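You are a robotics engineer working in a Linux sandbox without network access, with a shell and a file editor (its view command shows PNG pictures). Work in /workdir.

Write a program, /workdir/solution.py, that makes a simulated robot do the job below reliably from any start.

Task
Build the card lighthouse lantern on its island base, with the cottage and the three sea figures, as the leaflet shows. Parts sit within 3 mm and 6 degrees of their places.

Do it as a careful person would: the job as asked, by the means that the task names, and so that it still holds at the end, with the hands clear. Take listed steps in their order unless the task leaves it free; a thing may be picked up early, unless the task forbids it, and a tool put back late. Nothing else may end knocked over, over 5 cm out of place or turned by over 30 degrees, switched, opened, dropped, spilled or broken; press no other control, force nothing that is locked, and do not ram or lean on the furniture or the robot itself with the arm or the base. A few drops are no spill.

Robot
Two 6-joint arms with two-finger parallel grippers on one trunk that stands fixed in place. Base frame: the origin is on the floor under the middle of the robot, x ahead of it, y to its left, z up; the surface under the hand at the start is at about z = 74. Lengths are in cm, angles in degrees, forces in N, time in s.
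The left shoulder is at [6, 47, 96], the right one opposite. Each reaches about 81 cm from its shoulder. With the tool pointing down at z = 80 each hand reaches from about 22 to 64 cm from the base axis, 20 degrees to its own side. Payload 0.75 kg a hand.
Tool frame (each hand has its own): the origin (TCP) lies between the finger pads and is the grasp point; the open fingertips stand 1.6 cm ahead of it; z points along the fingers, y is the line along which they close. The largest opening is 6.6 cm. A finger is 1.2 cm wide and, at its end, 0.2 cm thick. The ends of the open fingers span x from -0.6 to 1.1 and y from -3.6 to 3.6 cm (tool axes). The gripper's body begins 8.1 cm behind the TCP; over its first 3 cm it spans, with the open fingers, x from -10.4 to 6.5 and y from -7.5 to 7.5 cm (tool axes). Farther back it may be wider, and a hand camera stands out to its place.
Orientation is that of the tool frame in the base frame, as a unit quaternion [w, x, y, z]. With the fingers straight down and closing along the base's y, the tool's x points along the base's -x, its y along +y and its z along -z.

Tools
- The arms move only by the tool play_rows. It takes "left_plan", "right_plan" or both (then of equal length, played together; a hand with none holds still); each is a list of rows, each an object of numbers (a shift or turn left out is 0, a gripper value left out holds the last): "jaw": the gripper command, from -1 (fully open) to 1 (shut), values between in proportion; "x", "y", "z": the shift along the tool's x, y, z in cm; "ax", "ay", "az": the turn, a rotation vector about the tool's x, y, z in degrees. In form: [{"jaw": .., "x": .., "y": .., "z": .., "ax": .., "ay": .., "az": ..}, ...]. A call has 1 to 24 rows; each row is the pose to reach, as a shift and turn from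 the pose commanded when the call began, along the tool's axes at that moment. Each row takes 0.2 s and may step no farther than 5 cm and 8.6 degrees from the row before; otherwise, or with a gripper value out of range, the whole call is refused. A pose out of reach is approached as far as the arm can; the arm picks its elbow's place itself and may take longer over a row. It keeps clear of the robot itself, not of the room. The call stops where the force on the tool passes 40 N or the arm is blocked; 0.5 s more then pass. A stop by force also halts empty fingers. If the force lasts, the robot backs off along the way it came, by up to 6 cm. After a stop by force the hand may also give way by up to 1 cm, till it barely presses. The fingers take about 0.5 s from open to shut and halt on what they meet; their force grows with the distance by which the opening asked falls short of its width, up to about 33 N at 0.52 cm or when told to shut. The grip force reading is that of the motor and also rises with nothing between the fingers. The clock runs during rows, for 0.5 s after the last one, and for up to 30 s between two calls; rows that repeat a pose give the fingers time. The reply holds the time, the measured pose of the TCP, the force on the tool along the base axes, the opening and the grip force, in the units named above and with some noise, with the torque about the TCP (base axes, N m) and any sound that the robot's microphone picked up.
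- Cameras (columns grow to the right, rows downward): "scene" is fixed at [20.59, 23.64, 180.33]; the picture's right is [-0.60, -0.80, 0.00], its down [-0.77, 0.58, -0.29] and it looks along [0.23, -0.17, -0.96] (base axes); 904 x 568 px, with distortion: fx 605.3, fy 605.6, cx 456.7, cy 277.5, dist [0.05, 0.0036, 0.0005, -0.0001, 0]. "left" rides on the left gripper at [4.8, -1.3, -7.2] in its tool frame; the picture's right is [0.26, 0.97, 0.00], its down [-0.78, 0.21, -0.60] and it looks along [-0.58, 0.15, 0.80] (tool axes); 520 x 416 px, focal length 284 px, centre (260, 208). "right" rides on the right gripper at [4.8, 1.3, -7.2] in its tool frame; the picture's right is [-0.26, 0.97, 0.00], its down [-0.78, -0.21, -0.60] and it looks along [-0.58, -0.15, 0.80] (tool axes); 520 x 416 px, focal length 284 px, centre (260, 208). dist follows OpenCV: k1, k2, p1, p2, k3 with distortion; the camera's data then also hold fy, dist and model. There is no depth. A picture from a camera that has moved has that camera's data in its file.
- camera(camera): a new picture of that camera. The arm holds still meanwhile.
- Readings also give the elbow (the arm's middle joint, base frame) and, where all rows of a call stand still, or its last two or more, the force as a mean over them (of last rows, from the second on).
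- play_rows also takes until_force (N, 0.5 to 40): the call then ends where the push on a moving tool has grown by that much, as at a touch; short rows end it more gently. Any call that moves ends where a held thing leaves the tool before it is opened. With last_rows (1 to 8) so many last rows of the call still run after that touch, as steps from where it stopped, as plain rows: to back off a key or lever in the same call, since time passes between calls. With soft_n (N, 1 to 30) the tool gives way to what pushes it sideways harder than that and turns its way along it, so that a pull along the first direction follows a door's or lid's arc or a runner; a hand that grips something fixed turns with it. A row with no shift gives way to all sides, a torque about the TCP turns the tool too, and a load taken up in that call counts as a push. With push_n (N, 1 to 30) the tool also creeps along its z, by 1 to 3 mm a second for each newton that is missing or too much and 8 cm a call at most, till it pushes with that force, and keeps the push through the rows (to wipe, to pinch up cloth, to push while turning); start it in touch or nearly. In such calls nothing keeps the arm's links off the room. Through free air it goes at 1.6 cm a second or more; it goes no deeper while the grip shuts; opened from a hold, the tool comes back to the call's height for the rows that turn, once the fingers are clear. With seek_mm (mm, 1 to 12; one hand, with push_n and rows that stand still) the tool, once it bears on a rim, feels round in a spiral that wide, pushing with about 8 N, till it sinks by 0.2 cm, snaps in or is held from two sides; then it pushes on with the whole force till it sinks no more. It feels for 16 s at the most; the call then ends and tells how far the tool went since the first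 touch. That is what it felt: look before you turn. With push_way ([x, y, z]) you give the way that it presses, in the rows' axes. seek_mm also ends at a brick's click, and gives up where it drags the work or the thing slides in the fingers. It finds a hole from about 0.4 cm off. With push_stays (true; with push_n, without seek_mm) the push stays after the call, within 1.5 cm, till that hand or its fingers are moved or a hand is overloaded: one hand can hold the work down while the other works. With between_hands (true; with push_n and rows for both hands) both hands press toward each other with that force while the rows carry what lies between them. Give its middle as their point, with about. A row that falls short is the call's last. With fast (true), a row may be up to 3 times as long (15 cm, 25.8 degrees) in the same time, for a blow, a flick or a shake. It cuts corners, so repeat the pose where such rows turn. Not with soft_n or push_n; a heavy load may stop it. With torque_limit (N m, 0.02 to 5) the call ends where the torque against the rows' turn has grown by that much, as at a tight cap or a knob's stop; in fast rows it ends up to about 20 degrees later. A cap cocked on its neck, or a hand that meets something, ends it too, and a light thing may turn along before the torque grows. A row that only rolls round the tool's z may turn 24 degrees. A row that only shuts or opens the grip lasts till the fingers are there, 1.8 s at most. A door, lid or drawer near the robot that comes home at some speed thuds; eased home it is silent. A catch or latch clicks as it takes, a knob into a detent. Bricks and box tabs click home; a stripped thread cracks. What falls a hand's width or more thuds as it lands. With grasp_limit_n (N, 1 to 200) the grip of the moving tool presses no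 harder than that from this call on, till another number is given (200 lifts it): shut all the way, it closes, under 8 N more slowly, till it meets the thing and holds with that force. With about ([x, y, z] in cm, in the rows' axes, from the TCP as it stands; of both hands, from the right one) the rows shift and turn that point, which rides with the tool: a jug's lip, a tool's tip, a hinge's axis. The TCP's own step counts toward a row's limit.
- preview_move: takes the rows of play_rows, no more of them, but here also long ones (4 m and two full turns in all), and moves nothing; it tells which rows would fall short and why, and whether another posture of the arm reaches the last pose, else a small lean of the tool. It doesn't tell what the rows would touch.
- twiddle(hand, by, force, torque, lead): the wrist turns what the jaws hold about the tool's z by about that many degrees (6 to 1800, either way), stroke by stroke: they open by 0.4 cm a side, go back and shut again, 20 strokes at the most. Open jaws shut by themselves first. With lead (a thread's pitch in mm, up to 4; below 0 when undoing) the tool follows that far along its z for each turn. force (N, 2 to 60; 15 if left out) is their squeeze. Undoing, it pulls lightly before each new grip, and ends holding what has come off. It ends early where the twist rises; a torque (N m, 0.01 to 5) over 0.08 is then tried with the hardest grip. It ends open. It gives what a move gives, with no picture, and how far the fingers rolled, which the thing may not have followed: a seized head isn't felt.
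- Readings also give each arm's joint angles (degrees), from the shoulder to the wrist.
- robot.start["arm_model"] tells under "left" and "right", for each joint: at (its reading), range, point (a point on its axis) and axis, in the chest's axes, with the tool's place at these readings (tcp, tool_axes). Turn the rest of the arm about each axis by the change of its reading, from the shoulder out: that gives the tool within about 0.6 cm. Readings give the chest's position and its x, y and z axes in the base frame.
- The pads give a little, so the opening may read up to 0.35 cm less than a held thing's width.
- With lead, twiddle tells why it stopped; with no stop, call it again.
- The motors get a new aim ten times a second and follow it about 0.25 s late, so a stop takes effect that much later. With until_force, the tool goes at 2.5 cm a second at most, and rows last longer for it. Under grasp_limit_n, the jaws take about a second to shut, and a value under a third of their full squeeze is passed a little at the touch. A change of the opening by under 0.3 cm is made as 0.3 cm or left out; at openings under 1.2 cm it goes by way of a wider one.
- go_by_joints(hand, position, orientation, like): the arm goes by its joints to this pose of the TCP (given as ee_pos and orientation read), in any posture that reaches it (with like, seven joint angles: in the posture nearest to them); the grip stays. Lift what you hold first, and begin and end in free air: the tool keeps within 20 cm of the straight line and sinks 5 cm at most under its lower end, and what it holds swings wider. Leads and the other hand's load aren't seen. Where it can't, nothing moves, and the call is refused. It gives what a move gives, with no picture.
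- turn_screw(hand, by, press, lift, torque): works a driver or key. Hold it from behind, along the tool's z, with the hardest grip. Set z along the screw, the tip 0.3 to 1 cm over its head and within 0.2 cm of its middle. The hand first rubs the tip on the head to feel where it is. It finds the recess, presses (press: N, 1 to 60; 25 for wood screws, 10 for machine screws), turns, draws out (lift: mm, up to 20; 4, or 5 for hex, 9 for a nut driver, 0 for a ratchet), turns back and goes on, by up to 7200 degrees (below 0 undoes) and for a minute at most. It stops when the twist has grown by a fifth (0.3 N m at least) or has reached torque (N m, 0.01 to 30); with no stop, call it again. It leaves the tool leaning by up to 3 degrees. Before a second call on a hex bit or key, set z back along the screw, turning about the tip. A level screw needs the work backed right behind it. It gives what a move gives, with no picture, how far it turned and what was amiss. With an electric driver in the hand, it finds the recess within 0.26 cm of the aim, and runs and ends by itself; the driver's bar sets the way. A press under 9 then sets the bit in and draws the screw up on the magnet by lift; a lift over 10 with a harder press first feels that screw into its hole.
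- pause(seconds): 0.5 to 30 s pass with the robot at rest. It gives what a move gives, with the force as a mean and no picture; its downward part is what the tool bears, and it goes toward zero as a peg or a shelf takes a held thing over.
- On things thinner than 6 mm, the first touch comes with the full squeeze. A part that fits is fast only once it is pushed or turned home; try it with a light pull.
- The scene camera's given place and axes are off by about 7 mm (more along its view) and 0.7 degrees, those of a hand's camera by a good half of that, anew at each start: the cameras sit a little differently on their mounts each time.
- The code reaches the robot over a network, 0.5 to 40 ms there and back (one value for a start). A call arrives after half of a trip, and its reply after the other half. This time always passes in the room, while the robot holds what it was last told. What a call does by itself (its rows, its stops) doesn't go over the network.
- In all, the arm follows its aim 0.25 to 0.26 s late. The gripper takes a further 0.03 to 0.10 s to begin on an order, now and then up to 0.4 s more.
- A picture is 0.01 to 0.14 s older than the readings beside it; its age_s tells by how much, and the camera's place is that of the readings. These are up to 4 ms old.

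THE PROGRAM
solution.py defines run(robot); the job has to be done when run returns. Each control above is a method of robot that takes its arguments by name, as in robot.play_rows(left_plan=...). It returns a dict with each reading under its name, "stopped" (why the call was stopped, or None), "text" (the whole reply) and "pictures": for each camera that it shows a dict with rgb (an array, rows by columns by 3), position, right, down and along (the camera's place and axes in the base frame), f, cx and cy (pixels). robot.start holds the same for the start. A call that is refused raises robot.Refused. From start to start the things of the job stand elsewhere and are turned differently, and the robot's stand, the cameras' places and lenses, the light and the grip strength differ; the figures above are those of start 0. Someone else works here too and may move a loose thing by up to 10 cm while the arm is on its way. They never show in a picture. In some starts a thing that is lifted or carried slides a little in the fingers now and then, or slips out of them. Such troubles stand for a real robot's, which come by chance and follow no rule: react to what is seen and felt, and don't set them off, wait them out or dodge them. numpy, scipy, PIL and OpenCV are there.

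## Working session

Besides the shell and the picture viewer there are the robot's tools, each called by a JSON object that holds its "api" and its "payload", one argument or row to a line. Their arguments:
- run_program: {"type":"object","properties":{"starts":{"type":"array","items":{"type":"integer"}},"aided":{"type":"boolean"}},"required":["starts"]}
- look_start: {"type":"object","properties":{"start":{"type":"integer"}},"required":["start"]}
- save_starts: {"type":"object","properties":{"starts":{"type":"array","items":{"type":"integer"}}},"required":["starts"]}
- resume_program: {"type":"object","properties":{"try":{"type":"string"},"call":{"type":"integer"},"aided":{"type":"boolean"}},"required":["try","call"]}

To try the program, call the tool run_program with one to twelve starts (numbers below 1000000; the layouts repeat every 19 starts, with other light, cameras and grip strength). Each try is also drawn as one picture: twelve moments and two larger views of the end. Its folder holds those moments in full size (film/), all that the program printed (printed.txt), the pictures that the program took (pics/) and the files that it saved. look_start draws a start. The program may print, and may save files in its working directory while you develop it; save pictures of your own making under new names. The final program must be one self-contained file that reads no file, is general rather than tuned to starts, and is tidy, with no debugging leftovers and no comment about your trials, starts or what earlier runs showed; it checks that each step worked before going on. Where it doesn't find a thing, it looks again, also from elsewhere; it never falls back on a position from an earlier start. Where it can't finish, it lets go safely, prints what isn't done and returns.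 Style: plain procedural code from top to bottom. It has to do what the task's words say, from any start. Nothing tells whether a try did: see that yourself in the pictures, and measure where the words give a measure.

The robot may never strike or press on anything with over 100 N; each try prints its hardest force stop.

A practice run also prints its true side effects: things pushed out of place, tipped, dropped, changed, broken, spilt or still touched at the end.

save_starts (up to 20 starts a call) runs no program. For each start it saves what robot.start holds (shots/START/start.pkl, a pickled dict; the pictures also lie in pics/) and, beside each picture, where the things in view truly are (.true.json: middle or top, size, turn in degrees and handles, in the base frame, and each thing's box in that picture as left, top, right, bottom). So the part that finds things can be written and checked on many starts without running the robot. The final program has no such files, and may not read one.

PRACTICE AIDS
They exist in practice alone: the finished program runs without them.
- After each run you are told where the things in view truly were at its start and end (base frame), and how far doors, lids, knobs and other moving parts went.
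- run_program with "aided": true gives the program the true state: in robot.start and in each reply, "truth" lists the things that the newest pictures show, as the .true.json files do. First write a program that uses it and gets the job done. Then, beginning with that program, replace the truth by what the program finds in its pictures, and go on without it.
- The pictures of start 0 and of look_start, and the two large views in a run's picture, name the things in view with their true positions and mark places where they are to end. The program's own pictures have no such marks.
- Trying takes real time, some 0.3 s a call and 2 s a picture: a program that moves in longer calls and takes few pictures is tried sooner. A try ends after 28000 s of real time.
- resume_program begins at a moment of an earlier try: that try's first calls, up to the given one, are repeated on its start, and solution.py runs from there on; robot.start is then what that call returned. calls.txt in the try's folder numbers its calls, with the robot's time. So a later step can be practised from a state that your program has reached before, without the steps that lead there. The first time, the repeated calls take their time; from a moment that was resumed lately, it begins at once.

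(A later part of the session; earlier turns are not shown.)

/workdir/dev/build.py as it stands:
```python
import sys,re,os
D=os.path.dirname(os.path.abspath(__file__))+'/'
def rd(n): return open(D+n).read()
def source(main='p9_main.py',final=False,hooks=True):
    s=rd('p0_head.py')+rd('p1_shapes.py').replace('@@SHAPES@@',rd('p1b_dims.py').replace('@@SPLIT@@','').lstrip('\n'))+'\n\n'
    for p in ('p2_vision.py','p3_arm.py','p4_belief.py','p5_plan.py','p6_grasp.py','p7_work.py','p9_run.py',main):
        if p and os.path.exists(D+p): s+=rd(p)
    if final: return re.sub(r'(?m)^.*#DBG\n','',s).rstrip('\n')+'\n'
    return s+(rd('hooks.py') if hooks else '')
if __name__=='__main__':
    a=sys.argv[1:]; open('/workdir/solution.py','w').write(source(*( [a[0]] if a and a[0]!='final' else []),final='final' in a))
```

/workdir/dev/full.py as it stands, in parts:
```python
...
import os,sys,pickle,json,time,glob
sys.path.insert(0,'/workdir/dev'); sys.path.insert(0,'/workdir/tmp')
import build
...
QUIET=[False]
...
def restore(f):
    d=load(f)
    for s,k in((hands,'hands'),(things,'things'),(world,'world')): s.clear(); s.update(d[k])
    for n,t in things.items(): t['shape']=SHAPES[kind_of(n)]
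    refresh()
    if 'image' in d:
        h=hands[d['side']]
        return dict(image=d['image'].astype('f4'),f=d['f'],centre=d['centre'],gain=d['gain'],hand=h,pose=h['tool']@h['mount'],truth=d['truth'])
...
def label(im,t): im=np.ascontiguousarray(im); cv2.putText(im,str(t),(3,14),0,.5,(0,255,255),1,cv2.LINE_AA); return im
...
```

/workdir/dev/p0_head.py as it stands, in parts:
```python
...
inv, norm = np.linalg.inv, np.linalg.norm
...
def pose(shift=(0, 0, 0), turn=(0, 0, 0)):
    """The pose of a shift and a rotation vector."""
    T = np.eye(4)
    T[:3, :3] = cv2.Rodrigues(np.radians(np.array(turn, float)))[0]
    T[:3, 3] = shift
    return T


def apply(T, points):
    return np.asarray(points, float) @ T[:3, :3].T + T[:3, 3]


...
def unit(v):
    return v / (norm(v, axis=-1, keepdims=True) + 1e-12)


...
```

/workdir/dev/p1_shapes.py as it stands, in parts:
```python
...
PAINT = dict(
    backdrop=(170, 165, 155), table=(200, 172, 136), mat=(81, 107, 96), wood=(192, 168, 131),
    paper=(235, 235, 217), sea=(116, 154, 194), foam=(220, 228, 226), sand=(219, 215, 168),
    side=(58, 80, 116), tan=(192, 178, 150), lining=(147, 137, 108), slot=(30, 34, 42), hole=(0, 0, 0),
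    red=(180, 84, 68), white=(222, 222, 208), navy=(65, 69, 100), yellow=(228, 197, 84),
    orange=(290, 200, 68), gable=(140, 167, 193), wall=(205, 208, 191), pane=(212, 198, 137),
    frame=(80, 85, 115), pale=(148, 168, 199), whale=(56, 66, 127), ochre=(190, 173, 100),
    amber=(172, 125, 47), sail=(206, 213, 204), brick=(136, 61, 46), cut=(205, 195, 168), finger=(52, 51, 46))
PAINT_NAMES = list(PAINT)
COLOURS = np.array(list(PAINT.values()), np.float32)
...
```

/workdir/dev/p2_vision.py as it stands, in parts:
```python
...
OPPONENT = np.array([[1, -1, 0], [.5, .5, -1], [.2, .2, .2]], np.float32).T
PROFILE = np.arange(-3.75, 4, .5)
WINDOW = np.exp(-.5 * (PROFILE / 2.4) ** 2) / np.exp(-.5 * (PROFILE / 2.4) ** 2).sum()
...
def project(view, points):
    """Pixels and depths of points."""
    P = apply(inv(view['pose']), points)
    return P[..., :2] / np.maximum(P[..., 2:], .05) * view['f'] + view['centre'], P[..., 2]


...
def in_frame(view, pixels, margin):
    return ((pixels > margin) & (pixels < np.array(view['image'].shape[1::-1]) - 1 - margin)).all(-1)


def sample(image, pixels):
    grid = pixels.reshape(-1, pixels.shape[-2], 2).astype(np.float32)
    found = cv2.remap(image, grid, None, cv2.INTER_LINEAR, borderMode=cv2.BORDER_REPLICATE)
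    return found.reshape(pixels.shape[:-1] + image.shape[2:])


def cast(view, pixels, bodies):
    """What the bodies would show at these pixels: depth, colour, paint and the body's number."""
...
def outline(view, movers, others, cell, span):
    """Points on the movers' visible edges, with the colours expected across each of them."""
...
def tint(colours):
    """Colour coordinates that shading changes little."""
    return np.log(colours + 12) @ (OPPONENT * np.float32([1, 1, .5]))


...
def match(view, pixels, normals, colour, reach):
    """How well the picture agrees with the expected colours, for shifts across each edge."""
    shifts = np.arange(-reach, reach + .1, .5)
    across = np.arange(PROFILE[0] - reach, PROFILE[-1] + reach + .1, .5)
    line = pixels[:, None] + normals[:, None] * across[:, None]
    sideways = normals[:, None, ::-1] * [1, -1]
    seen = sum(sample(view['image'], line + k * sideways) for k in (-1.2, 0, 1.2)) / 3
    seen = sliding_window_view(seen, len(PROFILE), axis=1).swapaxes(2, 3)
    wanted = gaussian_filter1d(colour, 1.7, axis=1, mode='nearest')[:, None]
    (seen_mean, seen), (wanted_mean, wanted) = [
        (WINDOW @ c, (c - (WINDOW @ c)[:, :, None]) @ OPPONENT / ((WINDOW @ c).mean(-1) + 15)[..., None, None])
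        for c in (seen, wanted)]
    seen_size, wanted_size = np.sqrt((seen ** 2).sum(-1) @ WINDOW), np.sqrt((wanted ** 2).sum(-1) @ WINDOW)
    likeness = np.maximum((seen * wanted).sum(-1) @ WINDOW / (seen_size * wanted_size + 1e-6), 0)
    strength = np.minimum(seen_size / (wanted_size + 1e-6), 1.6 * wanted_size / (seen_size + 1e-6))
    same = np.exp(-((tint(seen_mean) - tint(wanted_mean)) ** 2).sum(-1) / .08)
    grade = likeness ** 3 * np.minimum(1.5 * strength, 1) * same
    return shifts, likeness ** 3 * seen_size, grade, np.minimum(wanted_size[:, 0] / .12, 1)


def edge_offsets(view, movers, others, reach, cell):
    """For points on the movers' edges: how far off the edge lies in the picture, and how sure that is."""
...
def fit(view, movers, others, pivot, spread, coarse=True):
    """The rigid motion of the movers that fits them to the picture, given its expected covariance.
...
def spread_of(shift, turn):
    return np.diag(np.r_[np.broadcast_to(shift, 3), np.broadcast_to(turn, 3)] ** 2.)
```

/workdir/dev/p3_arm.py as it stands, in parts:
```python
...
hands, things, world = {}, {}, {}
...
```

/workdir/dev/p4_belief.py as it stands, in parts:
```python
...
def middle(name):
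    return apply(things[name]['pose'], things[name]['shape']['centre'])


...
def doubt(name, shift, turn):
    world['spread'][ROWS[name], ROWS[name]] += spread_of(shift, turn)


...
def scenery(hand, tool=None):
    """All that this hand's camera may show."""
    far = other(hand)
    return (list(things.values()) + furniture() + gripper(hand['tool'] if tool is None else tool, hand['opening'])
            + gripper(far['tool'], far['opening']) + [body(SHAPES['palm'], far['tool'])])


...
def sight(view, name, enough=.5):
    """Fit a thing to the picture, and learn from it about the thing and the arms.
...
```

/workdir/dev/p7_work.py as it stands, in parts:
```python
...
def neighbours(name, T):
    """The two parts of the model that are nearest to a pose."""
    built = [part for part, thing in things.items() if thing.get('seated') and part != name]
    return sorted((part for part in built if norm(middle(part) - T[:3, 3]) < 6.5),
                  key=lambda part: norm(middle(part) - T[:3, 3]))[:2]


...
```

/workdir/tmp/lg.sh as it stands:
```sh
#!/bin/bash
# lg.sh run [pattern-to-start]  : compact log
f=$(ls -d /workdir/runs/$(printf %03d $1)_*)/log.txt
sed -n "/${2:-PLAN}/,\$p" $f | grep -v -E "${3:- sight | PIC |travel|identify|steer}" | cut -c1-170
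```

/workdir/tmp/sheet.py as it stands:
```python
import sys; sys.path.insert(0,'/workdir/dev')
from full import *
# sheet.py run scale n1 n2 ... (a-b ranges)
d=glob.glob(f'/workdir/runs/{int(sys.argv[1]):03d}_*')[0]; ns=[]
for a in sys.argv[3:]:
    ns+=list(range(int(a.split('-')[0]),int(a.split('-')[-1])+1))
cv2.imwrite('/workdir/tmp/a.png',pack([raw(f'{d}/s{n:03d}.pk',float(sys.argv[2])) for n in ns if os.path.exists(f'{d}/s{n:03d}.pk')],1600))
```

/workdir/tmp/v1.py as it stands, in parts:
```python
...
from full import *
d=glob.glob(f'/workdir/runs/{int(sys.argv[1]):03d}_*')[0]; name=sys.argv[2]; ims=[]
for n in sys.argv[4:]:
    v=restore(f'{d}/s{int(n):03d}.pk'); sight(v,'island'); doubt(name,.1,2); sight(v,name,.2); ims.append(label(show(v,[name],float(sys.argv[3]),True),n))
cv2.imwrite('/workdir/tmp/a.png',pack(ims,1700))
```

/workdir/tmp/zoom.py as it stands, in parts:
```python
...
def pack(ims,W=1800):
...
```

View /workdir/start0/pics/000_scene.png

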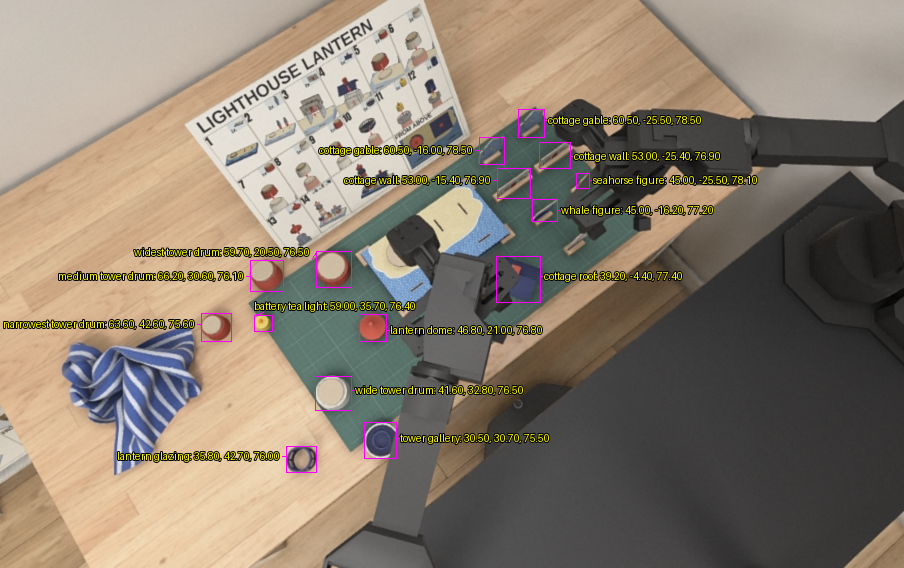

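```bash
cd /workdir; export OMP_NUM_THREADS=1 OPENBLAS_NUM_THREADS=1; ls runs; bash tmp/lg.sh 13 "PLAN wall a" "identify" | head -150; python tmp/sheet.py 13 0.76 37-44
```

```text
002_start0
003_start0
004_start0
005_start14
006_start14
007_start14
008_start14
009_start14
010_start14
011_start14
012_start14
013_start14
80|182|176 PLAN wall a 0.93 right 35.00 [56.21 -7.80 76.46]
81|184|177 travel right [32.13 47.18 61.76 -29.34 88.77 126.28] 1
84|192|181 PIC 27 right [0.94 0.94 1.00]
84|192|181   sight right island 1.00 57 [-0.12 0.01 0.01 0.03 0.20 0.19] sd [0.19 0.14 0.16 0.28 0.31 0.30]
84|192|181   sight right wall a 0.83 55 [0.00 0.05 0.26 -0.20 0.48 -0.31] sd [0.23 0.22 0.21 1.52 1.52 1.51]
85|195|182    steer [-0.06 -0.20 -0.15] [-0.05 0.27 0.01 -0.29 0.26 0.00]
86|195|183 PIC 28 right [1.01 1.01 1.09]
86|195|183   sight right island 1.00 53 [-0.02 -0.02 -0.02 0.05 0.08 -0.13] sd [0.13 0.08 0.17 0.26 0.23 0.22]
86|195|183   sight right wall a 0.75 101 [0.02 0.08 -0.03 0.20 0.01 0.04] sd [0.05 0.20 0.15 1.47 0.54 0.53]
87|198|184    steer [-0.07 -0.01 -0.16] [0.07 0.04 0.32 -0.13 -0.27 0.27]
88|200|185    steer [0.14 0.06 0.18] [0.03 -0.22 0.02 -0.15 -0.21 0.08]
89|203|186    steer [-0.16 -0.01 -0.08] [0.05 0.26 -0.23 0.15 0.54 -0.12]
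90|206|187    steer [0.16 0.02 -0.02] [-0.03 0.04 -0.09 -0.15 -0.28 0.26]
91|209|189    steer [-0.10 -0.09 -0.05] [-0.05 0.09 0.01 0.06 0.25 -0.29]
92|211|190    steer [0.07 0.00 0.16] [-0.01 -0.44 0.44 -0.12 -0.48 0.19]
93|214|191    steer [0.05 0.08 0.02] [0.06 -0.03 -0.03 -0.02 -0.16 0.20]
93|214|191   grasp miss [0.06 0.05 -0.06 -0.20 0.12 0.18] ([53.0, -30.4, 76.9], -90.0, 90)
94|216|194   gripped wall a 0.08
95|219|198 travel right [30.25 55.95 39.96 32.54 66.07 -68.85] 3
98|228|206   watch 2.22 [-13.30 5.62 9.07]
98|228|206 travel left [-58.60 39.85 75.11 29.37 35.45 -45.68] 1
100|234|212    steer [-0.03 -0.22 0.38] [-0.04 -0.05 -0.39 0.61 0.15 -0.10]
101|234|212 PIC 29 right [1.03 1.06 1.11]
101|234|213   sight right island 0.98 276 [0.19 -0.02 -0.01 -0.28 -0.26 -0.23] sd [0.12 0.12 0.10 0.28 0.29 0.30]
102|234|213 PIC 30 left [0.79 0.78 0.82]
102|234|214   sight left island 0.97 420 [0.07 0.06 -0.05 0.12 0.17 0.15] sd [0.17 0.13 0.11 0.31 0.29 0.35]
102|234|214   sight left gable b 0.60 92 [-0.01 -0.02 -0.02 -0.17 0.23 0.14] sd [0.04 0.03 0.04 0.53 0.74 0.51]
102|234|214   sight right gable a 0.96 120 [0.01 0.00 -0.03 0.06 -0.08 0.08] sd [0.02 0.04 0.03 0.26 0.23 0.26]
102|234|214   sight left gable a 0.91 110 [-0.00 -0.00 -0.01 -0.01 -0.00 0.04] sd [0.03 0.02 0.02 0.24 0.21 0.24]
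102|234|215   sight right wall a 0.60 97 [-0.02 0.13 -0.08 -0.13 0.69 0.30] sd [0.21 0.21 0.17 3.54 3.54 3.54]
102|234|215   sight left wall a 0.79 101 [0.02 0.08 -0.20 -0.06 0.07 0.20] sd [0.04 0.09 0.10 1.21 0.49 0.39]
102|234|215   seen wall a [-0.28 -0.06 -1.51] [0.93 -1.22 -0.57] ([56.7, -7.2, 84.8], 91.0, 91)
103|238|218    steer [-0.20 -0.11 0.44] [0.01 -0.45 0.18 0.12 -0.47 -0.38]
104|241|221    steer [0.03 -0.01 -0.26] [-0.01 0.10 0.34 0.22 -0.39 -0.08]
105|241|221 PIC 31 right [1.07 1.08 1.14]
105|241|222   sight right island 0.95 290 [-0.00 -0.01 0.01 0.01 -0.04 -0.06] sd [0.04 0.05 0.04 0.15 0.16 0.16]
106|241|222 PIC 32 left [0.87 0.86 0.90]
106|241|222   sight left island 0.96 417 [-0.00 -0.04 0.04 -0.11 -0.05 -0.08] sd [0.03 0.03 0.03 0.11 0.12 0.12]
106|241|223   sight right gable a 0.97 118 [0.00 0.02 -0.03 0.03 -0.10 0.12] sd [0.02 0.03 0.03 0.22 0.20 0.22]
106|241|223   sight left gable a 0.82 109 [-0.01 -0.02 -0.00 -0.01 0.00 0.05] sd [0.02 0.02 0.02 0.21 0.19 0.20]
106|241|223   sight left gable b 0.63 107 [-0.01 -0.01 0.00 -0.10 0.16 0.07] sd [0.03 0.02 0.03 0.42 0.65 0.39]
106|241|223   sight right wall a 0.57 86 [0.00 0.00 0.01 0.14 -0.07 0.02] sd [0.01 0.03 0.03 0.50 0.43 0.34]
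106|241|223   sight left wall a 0.74 107 [0.01 -0.00 -0.01 0.10 -0.03 0.07] sd [0.03 0.03 0.04 0.47 0.33 0.27]
106|241|223   seen wall a [0.04 0.00 -0.25] [0.01 0.19 -0.24] ([56.9, -7.2, 83.6], 90.0, 89)
107|245|226    steer [0.05 0.04 -0.20] [-0.11 -0.02 0.50 0.45 -0.31 -0.33]
108|248|229    steer [-0.04 0.03 0.07] [0.08 0.34 -0.96 -0.66 0.70 0.66]
108|248|229   hover wall a [-0.04 0.03 0.07]
109|253|238   sunk wall a [0.05 -0.07 -0.02]
110|253|239 PIC 33 right [1.02 1.03 1.10]
110|253|239   sight right island 0.94 181 [-0.04 0.01 -0.01 0.03 -0.03 -0.08] sd [0.04 0.04 0.04 0.15 0.15 0.15]
111|253|239 PIC 34 left [0.85 0.84 0.88]
111|253|240   sight left island 0.98 431 [0.00 -0.00 0.02 -0.02 0.01 0.02] sd [0.03 0.03 0.03 0.10 0.11 0.10]
111|253|240   sight right gable b 0.63 142 [0.08 -0.02 0.01 -0.48 -0.46 -0.27] sd [0.03 0.04 0.03 0.38 0.60 0.34]
111|253|240   sight left gable b 0.68 86 [0.02 0.04 -0.01 0.07 -0.00 0.15] sd [0.03 0.02 0.02 0.29 0.31 0.26]
111|253|240   sight right gable a 0.69 29 [-0.01 -0.00 -0.00 -0.00 -0.02 -0.01] sd [0.02 0.02 0.02 0.20 0.19 0.20]
111|253|240   sight left gable a 0.71 78 [0.00 0.02 0.00 0.05 0.01 -0.02] sd [0.02 0.01 0.02 0.19 0.18 0.18]
111|253|240   sight right wall a 0.29 17 [0.00 -0.01 -0.01 0.15 -0.12 0.04] sd [0.01 0.02 0.02 0.36 0.30 0.24]
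111|253|240   sight left wall a 0.52 37 [0.00 -0.01 0.00 -0.00 -0.00 0.00] sd [0.02 0.03 0.03 0.37 0.33 0.27]
111|253|240   in wall a [0.07 -0.08 -0.03] ([57.0, -7.2, 79.2], 90.0, 90)
115|260|246 PIC 35 right [1.04 1.05 1.12]
115|260|246   sight right island 0.95 330 [0.01 -0.01 0.00 -0.11 -0.08 -0.05] sd [0.04 0.05 0.04 0.14 0.15 0.14]
116|260|247 PIC 36 left [0.76 0.75 0.79]
116|260|247   sight left island 0.98 433 [-0.01 0.00 -0.01 0.03 0.02 0.03] sd [0.03 0.03 0.03 0.09 0.10 0.09]
116|260|247   sight right gable a 0.95 142 [0.01 0.06 -0.03 0.00 -0.10 -0.00] sd [0.02 0.03 0.02 0.19 0.19 0.19]
116|260|247   sight left gable a 0.72 84 [0.01 0.04 -0.01 -0.02 0.00 0.00] sd [0.02 0.02 0.02 0.17 0.17 0.17]
116|260|247   sight left gable b 0.69 96 [0.01 0.02 -0.01 0.03 -0.02 0.08] sd [0.02 0.02 0.02 0.27 0.30 0.25]
116|260|247   sight right wall a 0.55 25 [0.06 0.00 0.04 0.27 0.84 -0.96] sd [0.18 0.18 0.15 3.00 3.00 3.00]
116|260|248   sight left wall a 0.67 46 [0.00 -0.07 -0.01 -0.70 -0.02 0.10] sd [0.04 0.18 0.15 2.96 1.06 0.64]
116|260|248   left wall a True [-0.03 0.08 0.01] [0.37 -0.92 -0.94] ([57.0, -7.2, 78.5], 90.0, 90)
116|260|248 PLAN wall b 0.28 right 20.00 [52.21 -7.75 76.46]
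117|262|249 travel right [35.73 51.80 47.23 -16.35 90.38 125.79] 3
120|269|252 PIC 37 right [0.99 1.00 1.07]
120|269|252   sight right island 1.00 60 [-0.03 0.03 0.01 0.15 0.09 0.02] sd [0.13 0.10 0.11 0.27 0.28 0.28]
120|269|253   sight right wall b 0.85 95 [0.06 0.16 0.33 0.45 0.38 -0.25] sd [0.21 0.21 0.21 1.51 1.51 1.51]
121|272|254    steer [0.11 -0.13 0.01] [-0.03 0.15 -0.23 -0.39 0.18 0.19]
122|272|254 PIC 38 right [0.93 0.92 0.99]
122|272|255   sight right island 1.00 53 [-0.01 -0.02 -0.00 0.05 0.08 -0.00] sd [0.10 0.06 0.10 0.21 0.18 0.21]
122|272|255   sight right wall b 0.69 85 [0.01 0.01 0.04 0.45 0.12 -0.05] sd [0.04 0.13 0.14 1.40 0.42 0.43]
123|275|256    steer [-0.14 -0.06 -0.06] [0.18 -0.08 0.38 -0.37 0.01 0.20]
124|278|257    steer [-0.01 -0.03 -0.15] [-0.09 0.27 -0.24 0.19 0.13 -0.01]
124|278|257   grasp miss [0.02 -0.01 0.16 0.28 0.04 0.09] ([53.0, -20.4, 76.9], -90.0, 90)
125|280|261   gripped wall b 0.08
126|283|265 travel right [36.42 52.52 41.51 16.83 72.13 -57.48] 3
129|293|274   watch 2.52 [-11.40 8.87 9.07]
129|293|274 travel left [-55.01 32.12 90.75 16.31 22.15 -20.73] 1
131|297|278    steer [0.02 -0.00 0.08] [-0.06 -0.46 0.79 0.27 -0.54 -0.55]
132|297|278 PIC 39 right [0.94 0.95 1.02]
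132|297|279   sight right island 0.91 286 [0.06 -0.04 -0.08 -0.25 -0.21 -0.10] sd [0.10 0.10 0.08 0.27 0.27 0.27]
133|297|279 PIC 40 left [0.80 0.79 0.84]
133|297|280   sight left island 0.95 413 [0.06 -0.01 0.01 0.02 -0.15 -0.03] sd [0.08 0.09 0.08 0.23 0.23 0.23]
133|297|280   sight right gable a 0.71 77 [0.02 0.04 0.01 -0.00 -0.09 0.03] sd [0.02 0.03 0.03 0.21 0.19 0.19]
133|297|280   sight left gable a 0.62 78 [0.01 0.02 -0.01 -0.01 0.00 0.07] sd [0.03 0.02 0.02 0.18 0.18 0.18]
133|297|280   sight right gable b 0.93 13 [0.01 0.02 0.01 -0.15 0.06 0.00] sd [0.02 0.03 0.03 0.28 0.31 0.25]
133|297|280   sight left gable b 0.61 78 [0.01 0.01 -0.01 -0.00 -0.05 0.05] sd [0.03 0.02 0.03 0.25 0.30 0.23]
133|297|280   sight right wall b 0.44 60 [-0.01 0.03 0.08 0.28 0.44 0.41] sd [0.21 0.21 0.17 3.54 3.54 3.54]
133|297|280   sight left wall b 0.58 73 [-0.09 0.00 -0.36 0.02 0.04 1.20] sd [0.21 0.21 0.17 3.54 3.54 3.54]
133|297|280   seen wall b [-0.13 -0.01 -1.74] [-0.08 -0.35 -0.89] ([52.8, -7.2, 85.0], 90.0, 91)
134|301|283    steer [-0.09 -0.18 0.18] [-0.12 0.23 -0.69 0.52 0.25 -0.01]
135|304|286    steer [0.07 0.04 -0.10] [0.07 0.06 0.03 -0.19 0.08 0.29]
136|307|289    steer [0.03 0.01 0.07] [0.00 -0.23 0.32 0.02 -0.15 0.07]
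137|307|289 PIC 41 right [0.99 0.99 1.07]
137|307|290   sight right island 0.94 255 [0.04 -0.04 -0.04 0.02 -0.09 0.02] sd [0.04 0.04 0.04 0.15 0.14 0.14]
138|307|290 PIC 42 left [0.79 0.79 0.83]
138|307|290   sight left island 0.95 413 [-0.03 0.01 0.00 -0.02 0.03 0.01] sd [0.03 0.03 0.03 0.11 0.12 0.11]
138|307|290   sight right gable a 0.73 77 [0.02 0.01 -0.02 0.01 -0.13 0.04] sd [0.02 0.03 0.03 0.18 0.18 0.17]
138|307|290   sight left gable a 0.61 73 [0.01 0.01 0.01 -0.01 -0.00 0.04] sd [0.02 0.02 0.02 0.16 0.17 0.17]
138|307|291   sight right gable b 0.65 34 [0.02 -0.01 0.02 -0.02 0.03 -0.05] sd [0.02 0.02 0.03 0.25 0.29 0.22]
138|307|291   sight left gable b 0.73 66 [-0.00 0.00 -0.01 0.02 -0.04 0.03] sd [0.02 0.02 0.02 0.23 0.28 0.21]
138|307|291   sight right wall b 0.49 69 [0.08 0.06 0.07 -0.74 1.71 -1.21] sd [0.14 0.10 0.05 0.69 1.65 0.85]
138|307|291   sight left wall b 0.59 64 [0.23 -0.02 0.09 0.74 0.10 -1.27] sd [0.14 0.10 0.05 0.69 1.65 0.85]
138|307|291   seen wall b [0.20 0.01 0.02] [-0.65 -0.32 1.20] ([52.9, -7.0, 83.5], 90.0, 91)
139|311|294    steer [-0.06 -0.11 0.56] [0.05 -0.57 0.07 0.01 -0.00 -0.13]
140|314|296    steer [0.07 0.08 -0.44] [-0.01 0.18 0.46 0.01 -0.38 -0.23]
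141|317|299    steer [-0.07 0.00 -0.08] [-0.01 0.05 0.04 -0.07 -0.21 0.01]
142|320|301    steer [-0.04 0.04 0.01] [-0.05 0.36 -0.75 -0.08 0.62 0.06]
142|320|301   hover wall b [-0.04 0.04 0.01]
144|326|315   sunk wall b [0.31 0.61 -1.59]
145|327|318   sunk more wall b [0.40 0.83 -1.53]
147|330|324 PIC 43 right [0.96 0.95 1.03]
147|330|324   sight right island 0.76 226 [0.00 0.04 0.02 0.08 0.03 0.03] sd [0.03 0.03 0.03 0.13 0.12 0.12]
148|330|325 PIC 44 left [0.81 0.80 0.84]
148|330|325   sight left island 0.94 411 [0.03 -0.04 0.02 -0.00 -0.03 -0.02] sd [0.03 0.03 0.03 0.10 0.11 0.10]
148|330|325   sight right gable a 0.01 1 [0.00 -0.01 -0.00 0.00 0.01 -0.01] sd [0.02 0.03 0.03 0.17 0.17 0.17]
148|330|325   sight left gable a 0.01 1 [-0.00 -0.00 0.00 0.00 -0.00 -0.00] sd [0.02 0.02 0.02 0.16 0.16 0.16]
148|330|325   sight left gable b 0.04 4 [0.00 0.00 0.00 -0.00 0.01 -0.01] sd [0.02 0.02 0.02 0.23 0.27 0.20]
148|330|326   sight right wall b 0.40 53 [-0.13 0.20 0.10 -1.31 0.67 0.83] sd [0.15 0.13 0.09 2.08 2.42 2.11]
148|330|326   sight left wall b 0.51 68 [0.07 0.06 0.13 0.90 0.68 0.47] sd [0.15 0.13 0.09 2.08 2.42 2.11]
148|330|326   seen wall b [0.51 0.81 -0.80] [-2.68 0.58 0.43] ([53.2, -6.3, 84.3], 90.0, 89)
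149|333|329    steer [0.04 0.03 -0.20] [0.02 0.19 -0.00 -0.08 -0.01 0.12]
149|333|329   hover wall b [0.04 0.03 -0.20]
151|340|340   sunk wall b [0.14 0.20 -0.17]
152|340|340 PIC 45 right [1.00 1.01 1.05]
152|340|340   sight right island 0.87 168 [0.03 -0.02 -0.06 -0.06 0.15 0.03] sd [0.04 0.05 0.04 0.16 0.15 0.15]
153|340|341 PIC 46 left [0.83 0.83 0.87]
153|340|341   sight left island 0.95 420 [-0.01 0.01 -0.04 0.12 0.08 0.00] sd [0.03 0.03 0.03 0.09 0.10 0.10]
153|340|341   sight right gable a 0.00 0 [0.00 -0.00 0.00 -0.00 0.00 -0.00] sd [0.02 0.04 0.02 0.18 0.17 0.18]
153|340|341   sight left gable a 0.06 6 [-0.00 -0.01 0.00 0.00 0.00 0.00] sd [0.02 0.02 0.02 0.16 0.16 0.16]
153|340|341   sight right gable b 0.02 3 [0.03 -0.03 0.00 -0.01 0.01 0.03] sd [0.02 0.04 0.03 0.24 0.28 0.21]
153|340|341   sight left gable b 0.05 3 [-0.00 -0.00 -0.00 -0.00 -0.00 0.00] sd [0.02 0.02 0.02 0.23 0.27 0.20]
153|340|341   sight right wall b 0.27 30 [-0.22 0.15 0.07 -0.01 -0.22 0.32] sd [0.12 0.09 0.05 0.73 1.64 1.00]
153|340|342   sight left wall b 0.45 48 [-0.06 0.11 -0.03 0.04 -1.26 0.27] sd [0.12 0.09 0.06 0.73 1.65 1.00]
153|340|342   sight right wall b 0.30 34 [-0.23 0.12 0.09 -0.65 -0.36 0.30] sd [0.44 0.44 0.35 7.04 7.19 7.07]
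153|340|342   sight left wall b 0.44 50 [-0.12 0.16 0.01 -0.23 -3.28 -0.16] sd [0.44 0.44 0.35 7.04 7.19 7.07]
153|340|342   in wall b [0.12 0.22 -0.21] ([52.8, -6.8, 78.8], 91.0, 89)
157|346|353 PIC 47 right [1.04 1.05 1.13]
157|346|353   sight right island 0.94 355 [0.02 0.02 0.04 -0.10 0.02 -0.09] sd [0.04 0.05 0.04 0.15 0.15 0.14]
158|346|353 PIC 48 left [0.84 0.83 0.88]
158|346|354   sight left island 0.95 414 [-0.00 0.00 0.00 0.07 0.05 0.04] sd [0.03 0.03 0.03 0.09 0.10 0.09]
158|346|354   sight right gable a 0.06 7 [0.01 -0.01 -0.01 0.02 0.00 0.01] sd [0.02 0.03 0.03 0.17 0.18 0.17]
158|346|354   sight left gable a 0.01 1 [0.00 0.00 -0.00 -0.00 0.00 0.00] sd [0.02 0.02 0.02 0.16 0.16 0.16]
```

View /workdir/tmp/a.png

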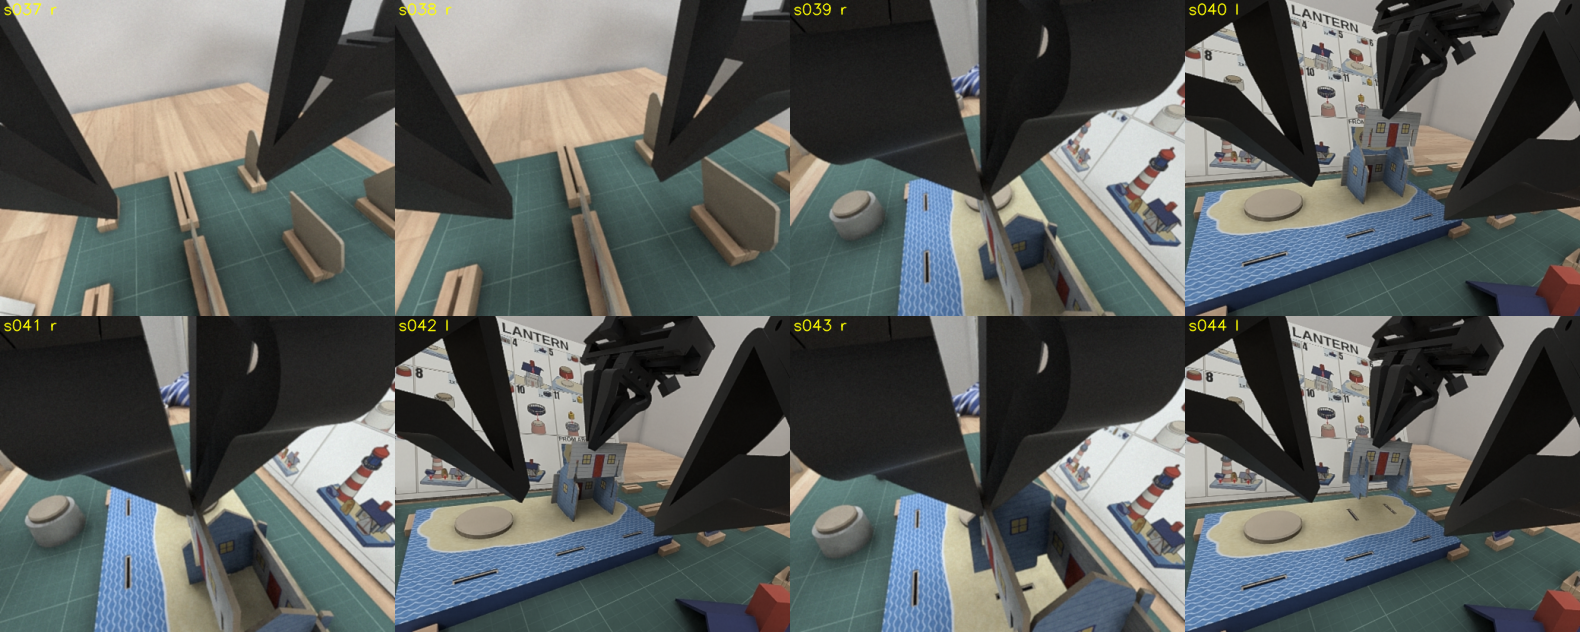

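```bash
cd /workdir; export OMP_NUM_THREADS=1 OPENBLAS_NUM_THREADS=1; cat > tmp/cmp.py <<'EOF'
import sys; sys.path.insert(0,'/workdir/dev')
from full import *
# cmp.py run name half W ns... : real | rendered | overlay
d=glob.glob(f'/workdir/runs/{int(sys.argv[1]):03d}_*')[0]; name=sys.argv[2]; half=float(sys.argv[3]); W=int(sys.argv[4]); ims=[]
for n in sys.argv[5:]:
    v=restore(f'{d}/s{int(n):03d}.pk'); sight(v,'island')
    for p in neighbours(name,things[name]['pose']): sight(v,p)
    doubt(name,.1,2); sight(v,name,.2); sight(v,name,.2)
    c,z=project(v,middle(name)); r=half*v['f']/z; s=W/2/r
    M=np.array([[s,0,W/2-s*c[0]],[0,s,W/2-s*c[1]]])
    real=cv2.warpAffine(v['image'][:,:,::-1].astype('u1'),M,(W,W),flags=cv2.INTER_CUBIC)
    g=(np.stack(np.meshgrid(np.arange(W)*1.,np.arange(W)*1.),-1)-M[:,2])/s
    B=scenery(v['hand']); ren=np.vstack([cast(v,g[y:y+20],B)[1] for y in range(0,W,20)])[:,:,::-1].astype('u1')
    ov=real.copy(); pts,nn,off,gr,w=edge_offsets(v,[b for b in B if b['name']==name],[b for b in B if b['name']!=name],2,2.5)
    for p,o,gg in zip(project(v,pts)[0],off,gr): cv2.circle(ov,tuple(int(x) for x in M@[*p,1]),2,(0,255,0) if gg>.3 and abs(o)<1.2 else (0,0,255),-1)
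    ims+=[label(i[::-1,::-1],n) for i in (real,ren,ov)]
cv2.imwrite('/workdir/tmp/a.png',pack(ims,3*W+10))
EOF
python tmp/cmp.py 13 "wall b" 6.5 530 41 42
```

```text
  sight right island 0.94 255 [0.04 -0.04 -0.04 0.02 -0.09 0.02] sd [0.04 0.04 0.04 0.15 0.14 0.14]
  sight right gable a 0.73 80 [0.02 0.01 -0.01 0.05 -0.10 0.01] sd [0.02 0.02 0.02 0.18 0.17 0.17]
  sight right gable b 0.62 33 [0.02 -0.01 0.02 -0.02 0.03 -0.05] sd [0.02 0.02 0.03 0.25 0.29 0.22]
  sight right wall b 0.53 74 [0.09 0.12 0.16 -0.58 1.09 -0.76] sd [0.18 0.16 0.11 2.12 2.59 2.17]
  sight right wall b 0.54 71 [-0.00 -0.02 0.04 -0.12 -0.00 -0.08] sd [0.02 0.06 0.09 1.11 0.53 0.44]
  sight left island 0.95 413 [-0.03 0.01 0.00 -0.02 0.03 0.01] sd [0.03 0.03 0.03 0.11 0.12 0.11]
  sight left gable a 0.62 73 [0.01 0.01 0.01 -0.01 -0.00 0.04] sd [0.02 0.02 0.02 0.17 0.17 0.17]
  sight left gable b 0.70 62 [-0.00 0.00 -0.00 0.02 -0.04 0.03] sd [0.03 0.02 0.02 0.24 0.29 0.22]
  sight left wall b 0.60 67 [0.10 0.08 0.18 1.06 0.19 -0.78] sd [0.18 0.16 0.11 2.12 2.59 2.17]
  sight left wall b 0.65 78 [-0.03 0.03 0.04 0.35 0.33 0.18] sd [0.13 0.10 0.06 0.91 1.75 1.03]
```

View /workdir/tmp/a.png

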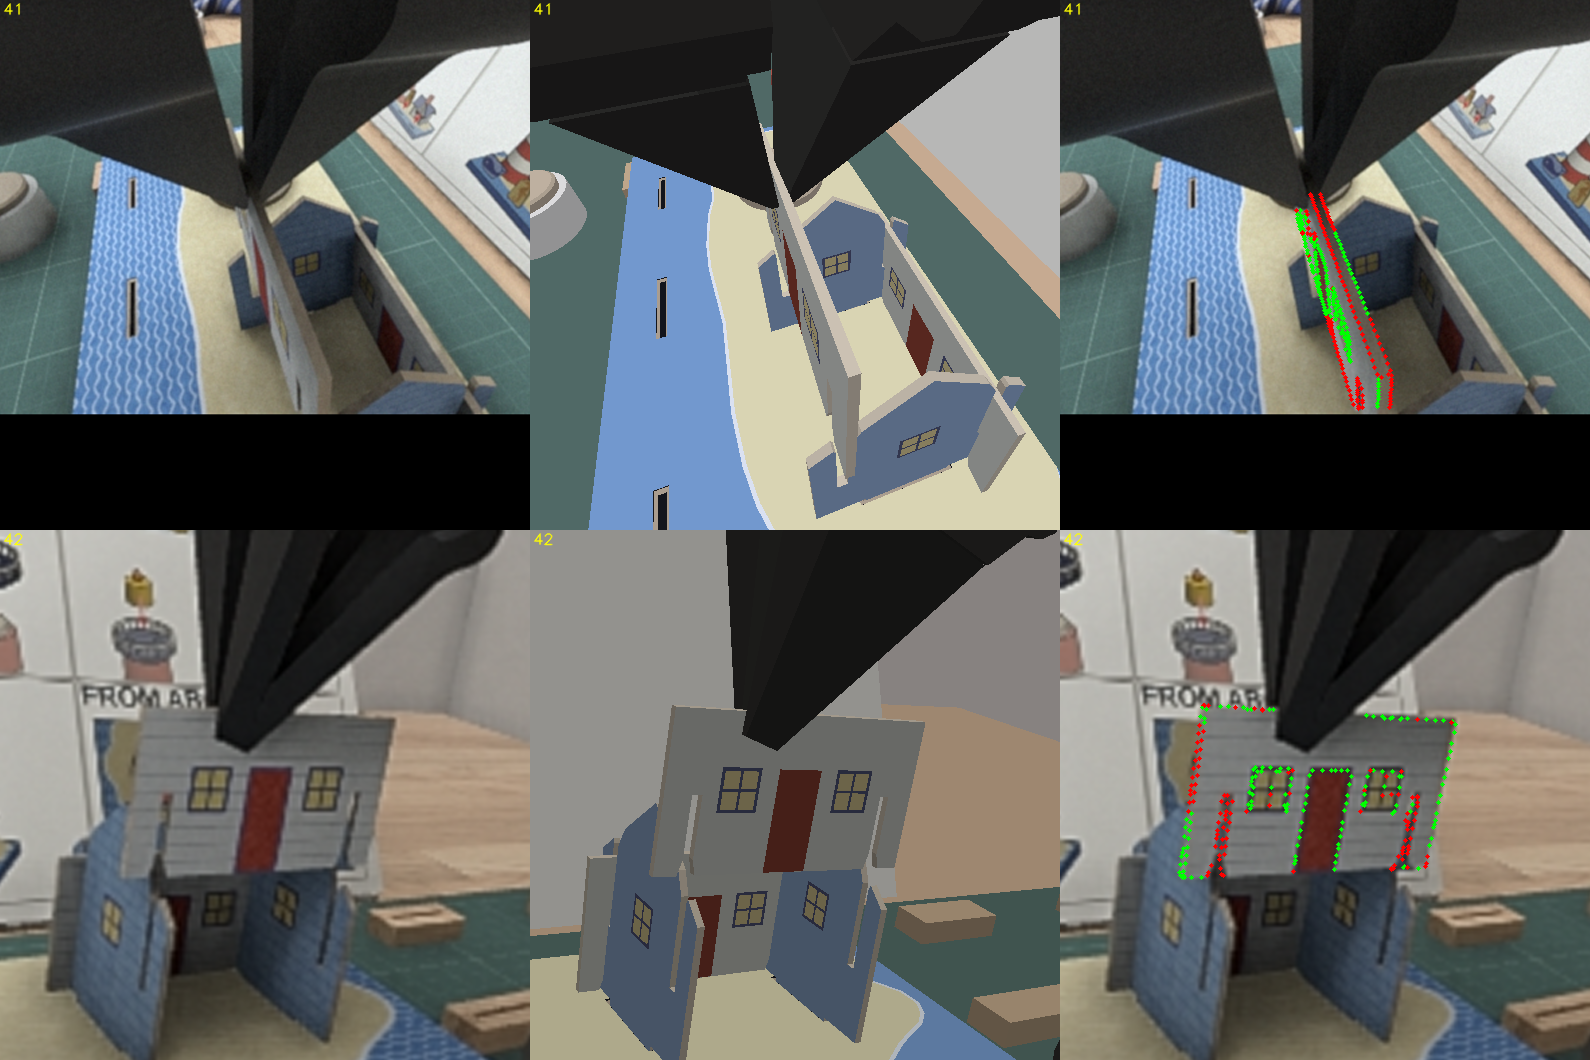

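```bash
cd /workdir; export OMP_NUM_THREADS=1 OPENBLAS_NUM_THREADS=1; cat > tmp/col.py <<'EOF'
import sys; sys.path.insert(0,'/workdir/dev')
from full import *
# col.py run a-b : seen colour / (gain*shade) by paint and shade
QUIET[0]=True
acc={}
for arg in sys.argv[1:]:
  run,rng=arg.split(':'); d=glob.glob(f'/workdir/runs/{int(run):03d}_*')[0]; a,b=map(int,rng.split('-'))
  for n in range(a,b+1):
    v=restore(f'{d}/s{n:03d}.pk')
    if 'island' not in things: continue
    sight(v,'island')
    for name in list(things):
        if norm(middle(name)-v['pose'][:3,3])>(40 if name=='island' else 24): continue
        if name!='island' and not sight(v,name,.45): continue
        v['pose']=v['hand']['tool']@v['hand']['mount']
        c,z=project(v,middle(name)); r=things[name]['shape']['radius']*v['f']/z; st=max(1,r/30)
        g=np.stack(np.meshgrid(np.arange(c[0]-r,c[0]+r,st),np.arange(c[1]-r,c[1]+r,st)),-1).reshape(-1,2); g=g[in_frame(v,g,2)]
        if not len(g): continue
        B=scenery(v['hand']); k=[i for i,b in enumerate(B) if b['name']==name][0]
        _,col,paint,own=cast(v,g[:,None]+np.array([[0,0],[1.3,0],[-1.3,0],[0,1.3],[0,-1.3]]),B)
        ok=(own==k).all(1)&(np.ptp(col,axis=1).max(1)<8)
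        if not ok.any(): continue
        seen=sample(v['image'],g[None])[0]
        sh=(col[:,0]/v['gain']).sum(1)/(COLOURS[paint[:,0]].sum(1)+1e-6)
        for p,s,c in zip(paint[ok,0],sh[ok],seen[ok]/v['gain']):
            acc.setdefault((PAINT_NAMES[p],0 if s<.58 else 1 if s<.72 else 2 if s<.93 else 3),[]).append((*c,s))
for k in sorted(acc):
    A=np.array(acc[k])
    if len(A)<15: continue
    C=A[:,:3]/A[:,3:]; l=C.sum(1)/sum(PAINT[k[0]])
    print(k,len(A),'shade %.2f'%A[:,3].mean(),np.median(C,0).round(),PAINT[k[0]],np.percentile(l,[10,50,90]))
EOF
python tmp/col.py 13:1-42
```

```text
('brick', 1) 586 shade 0.64 [118.  56.  46.] (136, 61, 46) [0.52 0.89 1.38]
('cut', 1) 157 shade 0.64 [156. 138. 112.] (205, 195, 168) [0.59 0.71 1.05]
('cut', 2) 720 shade 0.91 [188. 178. 151.] (205, 195, 168) [0.34 0.91 1.11]
('cut', 3) 701 shade 1.00 [157. 148. 125.] (205, 195, 168) [0.31 0.76 1.03]
('foam', 3) 19 shade 1.00 [212. 223. 222.] (220, 228, 226) [0.95 0.97 1.03]
('gable', 1) 14298 shade 0.64 [120. 147. 165.] (140, 167, 193) [0.55 0.86 1.31]
('lining', 1) 6011 shade 0.64 [146. 134. 105.] (147, 137, 108) [0.85 0.98 1.1 ]
('navy', 2) 318 shade 0.92 [ 69.  76. 109.] (65, 69, 100) [1.   1.08 1.13]
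('pane', 1) 289 shade 0.64 [164. 150.  99.] (212, 198, 137) [0.53 0.74 1.25]
('red', 1) 281 shade 0.63 [182.  81.  65.] (180, 84, 68) [0.85 0.99 1.1 ]
('red', 3) 61 shade 1.00 [204. 101.  83.] (180, 84, 68) [1.15 1.17 1.19]
('sand', 3) 9044 shade 1.00 [206. 199. 156.] (219, 215, 168) [0.72 0.93 1.05]
('sea', 3) 8000 shade 1.00 [114. 155. 194.] (116, 154, 194) [0.85 1.   1.21]
('side', 1) 1095 shade 0.64 [ 56.  78. 118.] (58, 80, 116) [0.81 0.99 1.1 ]
('slot', 1) 28 shade 0.64 [23. 36. 39.] (30, 34, 42) [0.32 1.05 1.44]
('tan', 1) 341 shade 0.64 [147. 136. 110.] (192, 178, 150) [0.64 0.76 0.92]
('tan', 2) 213 shade 0.90 [191. 180. 151.] (192, 178, 150) [0.95 1.   1.04]
('tan', 3) 3170 shade 1.00 [203. 192. 163.] (192, 178, 150) [0.85 1.07 1.11]
('wall', 1) 4555 shade 0.64 [178. 178. 161.] (205, 208, 191) [0.62 0.86 1.19]
('white', 1) 662 shade 0.67 [178. 181. 164.] (222, 222, 208) [0.7  0.8  0.85]
('white', 3) 299 shade 1.00 [198. 202. 190.] (222, 222, 208) [0.85 0.9  0.95]
('wood', 1) 69 shade 0.64 [160. 144. 107.] (192, 168, 131) [0.69 0.85 1.02]
('wood', 3) 251 shade 1.00 [190. 166. 132.] (192, 168, 131) [0.85 0.99 1.17]
```

```bash
cd /workdir; export OMP_NUM_THREADS=1 OPENBLAS_NUM_THREADS=1; cp dev/p2_vision.py tmp/p2_old.py; cat > tmp/m2.py <<'EOF'
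def match(view, pixels, normals, colour, reach):
    """How well the picture agrees with the expected colours, for shifts across each edge.

    Light and shadow are unknown, so each stretch of one colour may be brighter or darker than expected.
    """
    shifts = np.arange(-reach, reach + .1, .5)
    across = np.arange(PROFILE[0] - reach, PROFILE[-1] + reach + .1, .5)
    line = pixels[:, None] + normals[:, None] * across[:, None]
    sideways = normals[:, None, ::-1] * [1, -1]
    seen = sum(sample(view['image'], line + k * sideways) for k in (-1.2, 0, 1.2)) / 3
    seen = sliding_window_view(seen, len(PROFILE), axis=1).swapaxes(2, 3)
    stretch = np.cumsum(norm(np.diff(colour, axis=1, prepend=colour[:, :1]), axis=2) > 10, 1)
    stretch = np.clip(stretch - stretch[:, 7:8] + 1, 0, 3)[:, None] == np.arange(4)[:, None]
    parts = gaussian_filter1d(colour[:, None] * stretch[..., None], 1.7, axis=2, mode='nearest')
    plain = parts.sum(1, keepdims=True)
    A, miss = [(c @ OPPONENT * np.sqrt(WINDOW)[:, None]).reshape(*c.shape[:2], -1)
               / (P['noise'] * (WINDOW @ plain).mean(-1, keepdims=True) + 1) for c in (parts, seen - plain)]
    light = np.linalg.solve(A @ A.swapaxes(1, 2) + SHADOWS, A @ miss.swapaxes(1, 2)).swapaxes(1, 2)
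    wanted = np.einsum('nsk,nkpc->nspc', np.maximum(1 + light, .1), parts)
    (seen_mean, seen), (wanted_mean, wanted), (_, plain) = [
        (WINDOW @ c, (c - (WINDOW @ c)[:, :, None]) @ OPPONENT / ((WINDOW @ c).mean(-1) + 15)[..., None, None])
        for c in (seen, wanted, plain)]
    seen_size, wanted_size, plain_size = (np.sqrt((c ** 2).sum(-1) @ WINDOW) for c in (seen, wanted, plain))
    likeness = np.maximum((seen * wanted).sum(-1) @ WINDOW / (seen_size * wanted_size + 1e-6), 0)
    strength = np.minimum(np.minimum(seen_size / (P['s0'] * plain_size + P['s1']), 2.4 * wanted_size / (seen_size + 1e-6)), 1)
    same = np.exp(-((tint(seen_mean) - tint(wanted_mean)) ** 2).sum(-1) / P['same'] - ((light @ SHADOWS) * light).sum(-1) / P['T'])
    return shifts, likeness ** 3 * seen_size, likeness ** P['pw'] * strength * same, np.minimum(plain_size[:, 0] / .12, 1)
EOF
cat > tmp/b1.py <<'EOF'
import sys; sys.path.insert(0,'/workdir/dev')
import full
from full import *
QUIET[0]=True
G=full.__dict__
old=G['match']
exec(open('/workdir/tmp/m2.py').read(),G); new=G['match']
def setp(**k):
    P=dict(noise=.05,s0=.45,s1=.015,same=.06,T=10,pw=4,g=.35,e=.25); P.update(k); G['P']=P; G['SHADOWS']=inv(P['g']**2+P['e']**2*np.eye(4))
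def cases(spec):
  out=[]
  for arg in spec:
    run,rng=arg.split(':'); d=glob.glob(f'/workdir/runs/{int(run):03d}_*')[0]; a,b=map(int,rng.split('-'))
    for n in range(a,b+1):
        v=restore(f'{d}/s{n:03d}.pk')
        if 'island' not in things: continue
        sight(v,'island')
        near=[k for k in things if k!='island' and norm(middle(k)-v['pose'][:3,3])<22 and (things[k].get('seated') or k in [h['load'] for h in hands.values()] or norm(middle(k)-v['hand']['tool'][:3,3])<9)]
        for k in near:
            doubt(k,.05,1); sight(v,k,.3)
        for k in near:
            B=[dict(b) for b in scenery(v['hand'])]; mv=[b for b in B if b['name']==k]; ot=[b for b in B if b['name']!=k]
            if len(outline(v,mv,ot,4,PROFILE[::5])[0])>30: out.append((f'{run}:{n} {k}',dict(v),mv,ot,middle(k)))
  return out
def bench(C,verbose=False):
    rng=np.random.default_rng(0); R=[]
    for tag,v,mv,ot,pv in C:
        f0=fit(v,mv,ot,pv,spread_of(.15,2),False); m0=[dict(b,pose=f0['motion']@b['pose']) for b in mv]
        pts,px,nn,_=outline(v,m0,ot,4,PROFILE[::5]); errs=[]; dec=[]
        for i in range(3):
            s=rng.normal(size=6)*[.15,.15,.15,2,2,2]; M=pose(pv+s[:3],s[3:])@pose(-pv)
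            f=fit(v,[dict(b,pose=M@b['pose']) for b in m0],ot,pv+s[:3],spread_of(.25,3.5))
            errs.append(np.sqrt((((project(v,apply(f['motion']@M,pts))[0]-px)*nn).sum(1)**2).mean()))
        for i in range(2):
            s=rng.normal(size=3); r=unit(pv-v['pose'][:3,3]); s=1.3*unit(s-r*(s@r))
            dec.append(fit(v,[dict(b,pose=pose(s)@b['pose']) for b in m0],ot,pv+s,spread_of(.1,2),False)['share'])
        R.append((f0['share'],max(dec),np.median(errs),max(errs),norm(f0['step'][:3])))
        if verbose: print(tag,np.array(R[-1]))
    R=np.array(R); print('share',np.percentile(R[:,0],[0,10,50]),'decoy',np.percentile(R[:,1],[50,90,100]),'err',np.percentile(R[:,2],[50,90]),np.percentile(R[:,3],[50,90,100]),flush=True); return R
if __name__=='__main__':
    setp(); G['match']=new
    C=cases(sys.argv[1:]); print(len(C)); t=time.time()
    G['match']=old; A=bench(C); print(time.time()-t)
    G['match']=new; B=bench(C); print(time.time()-t)
    for c,a,b in zip(C,A,B): print(c[0].ljust(16),a,b)
EOF
sed -i 's/cut=(205, 195, 168)/cut=(178, 166, 139)/; s/gable=(140, 167, 193), wall=(205, 208, 191), pane=(212, 198, 137)/gable=(128, 155, 178), wall=(195, 197, 180), pane=(195, 180, 122)/; s/white=(222, 222, 208)/white=(200, 202, 187)/' dev/p1_shapes.py
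python tmp/b1.py 13:27-42
```

```text
18
share [0.41 0.46 0.66] decoy [0.06 0.17 0.29] err [0.18 0.34] [0.32 1.59 6.73]
14.4343421459198
share [0.79 0.79 0.87] decoy [0.09 0.22 0.28] err [0.09 0.27] [0.17 1.5  6.47]
31.529742002487183
13:28 wall a     [0.88 0.02 0.17 3.75 0.01] [0.93 0.06 0.11 3.25 0.01]
13:29 gable a    [0.96 0.18 0.11 0.13 0.07] [0.82 0.12 0.08 0.08 0.03]
13:29 wall a     [0.61 0.12 0.33 0.66 0.04] [0.93 0.14 0.12 0.75 0.06]
13:31 gable a    [0.96 0.09 0.08 0.11 0.1 ] [0.87 0.09 0.07 0.1  0.04]
13:31 wall a     [0.58 0.07 0.24 0.4  0.03] [0.96 0.05 0.07 0.16 0.01]
13:33 gable a    [0.82 0.1  0.21 0.35 0.01] [0.93 0.18 0.34 0.43 0.  ]
13:33 gable b    [0.68 0.04 0.02 0.06 0.01] [0.89 0.1  0.02 0.03 0.01]
13:33 wall a     [0.41 0.02 5.5  6.73 0.02] [0.95 0.06 6.44 6.47 0.1 ]
13:35 gable a    [0.93 0.02 0.09 0.17 0.09] [0.79 0.1  0.09 0.15 0.07]
13:35 wall a     [0.45 0.   0.33 0.39 0.09] [0.82 0.26 0.24 0.38 0.07]
13:38 wall b     [0.79 0.04 0.18 0.36 0.03] [0.87 0.07 0.08 0.4  0.01]
13:39 gable a    [0.65 0.1  0.09 0.12 0.02] [0.79 0.09 0.08 0.09 0.03]
13:39 wall a     [0.66 0.16 0.37 0.57 0.01] [0.8  0.2  0.2  0.47 0.01]
13:39 wall b     [0.46 0.02 0.12 0.19 0.02] [0.81 0.07 0.07 0.11 0.02]
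13:41 gable a    [0.79 0.02 0.19 0.21 0.04] [0.81 0.01 0.18 0.19 0.02]
13:41 gable b    [0.64 0.07 0.16 0.39 0.03] [0.87 0.06 0.09 0.12 0.02]
13:41 wall a     [0.57 0.   0.19 0.2  0.01] [0.79 0.01 0.08 0.11 0.03]
13:41 wall b     [0.56 0.29 0.27 0.29 0.06] [0.89 0.28 0.2  0.21 0.11]
```

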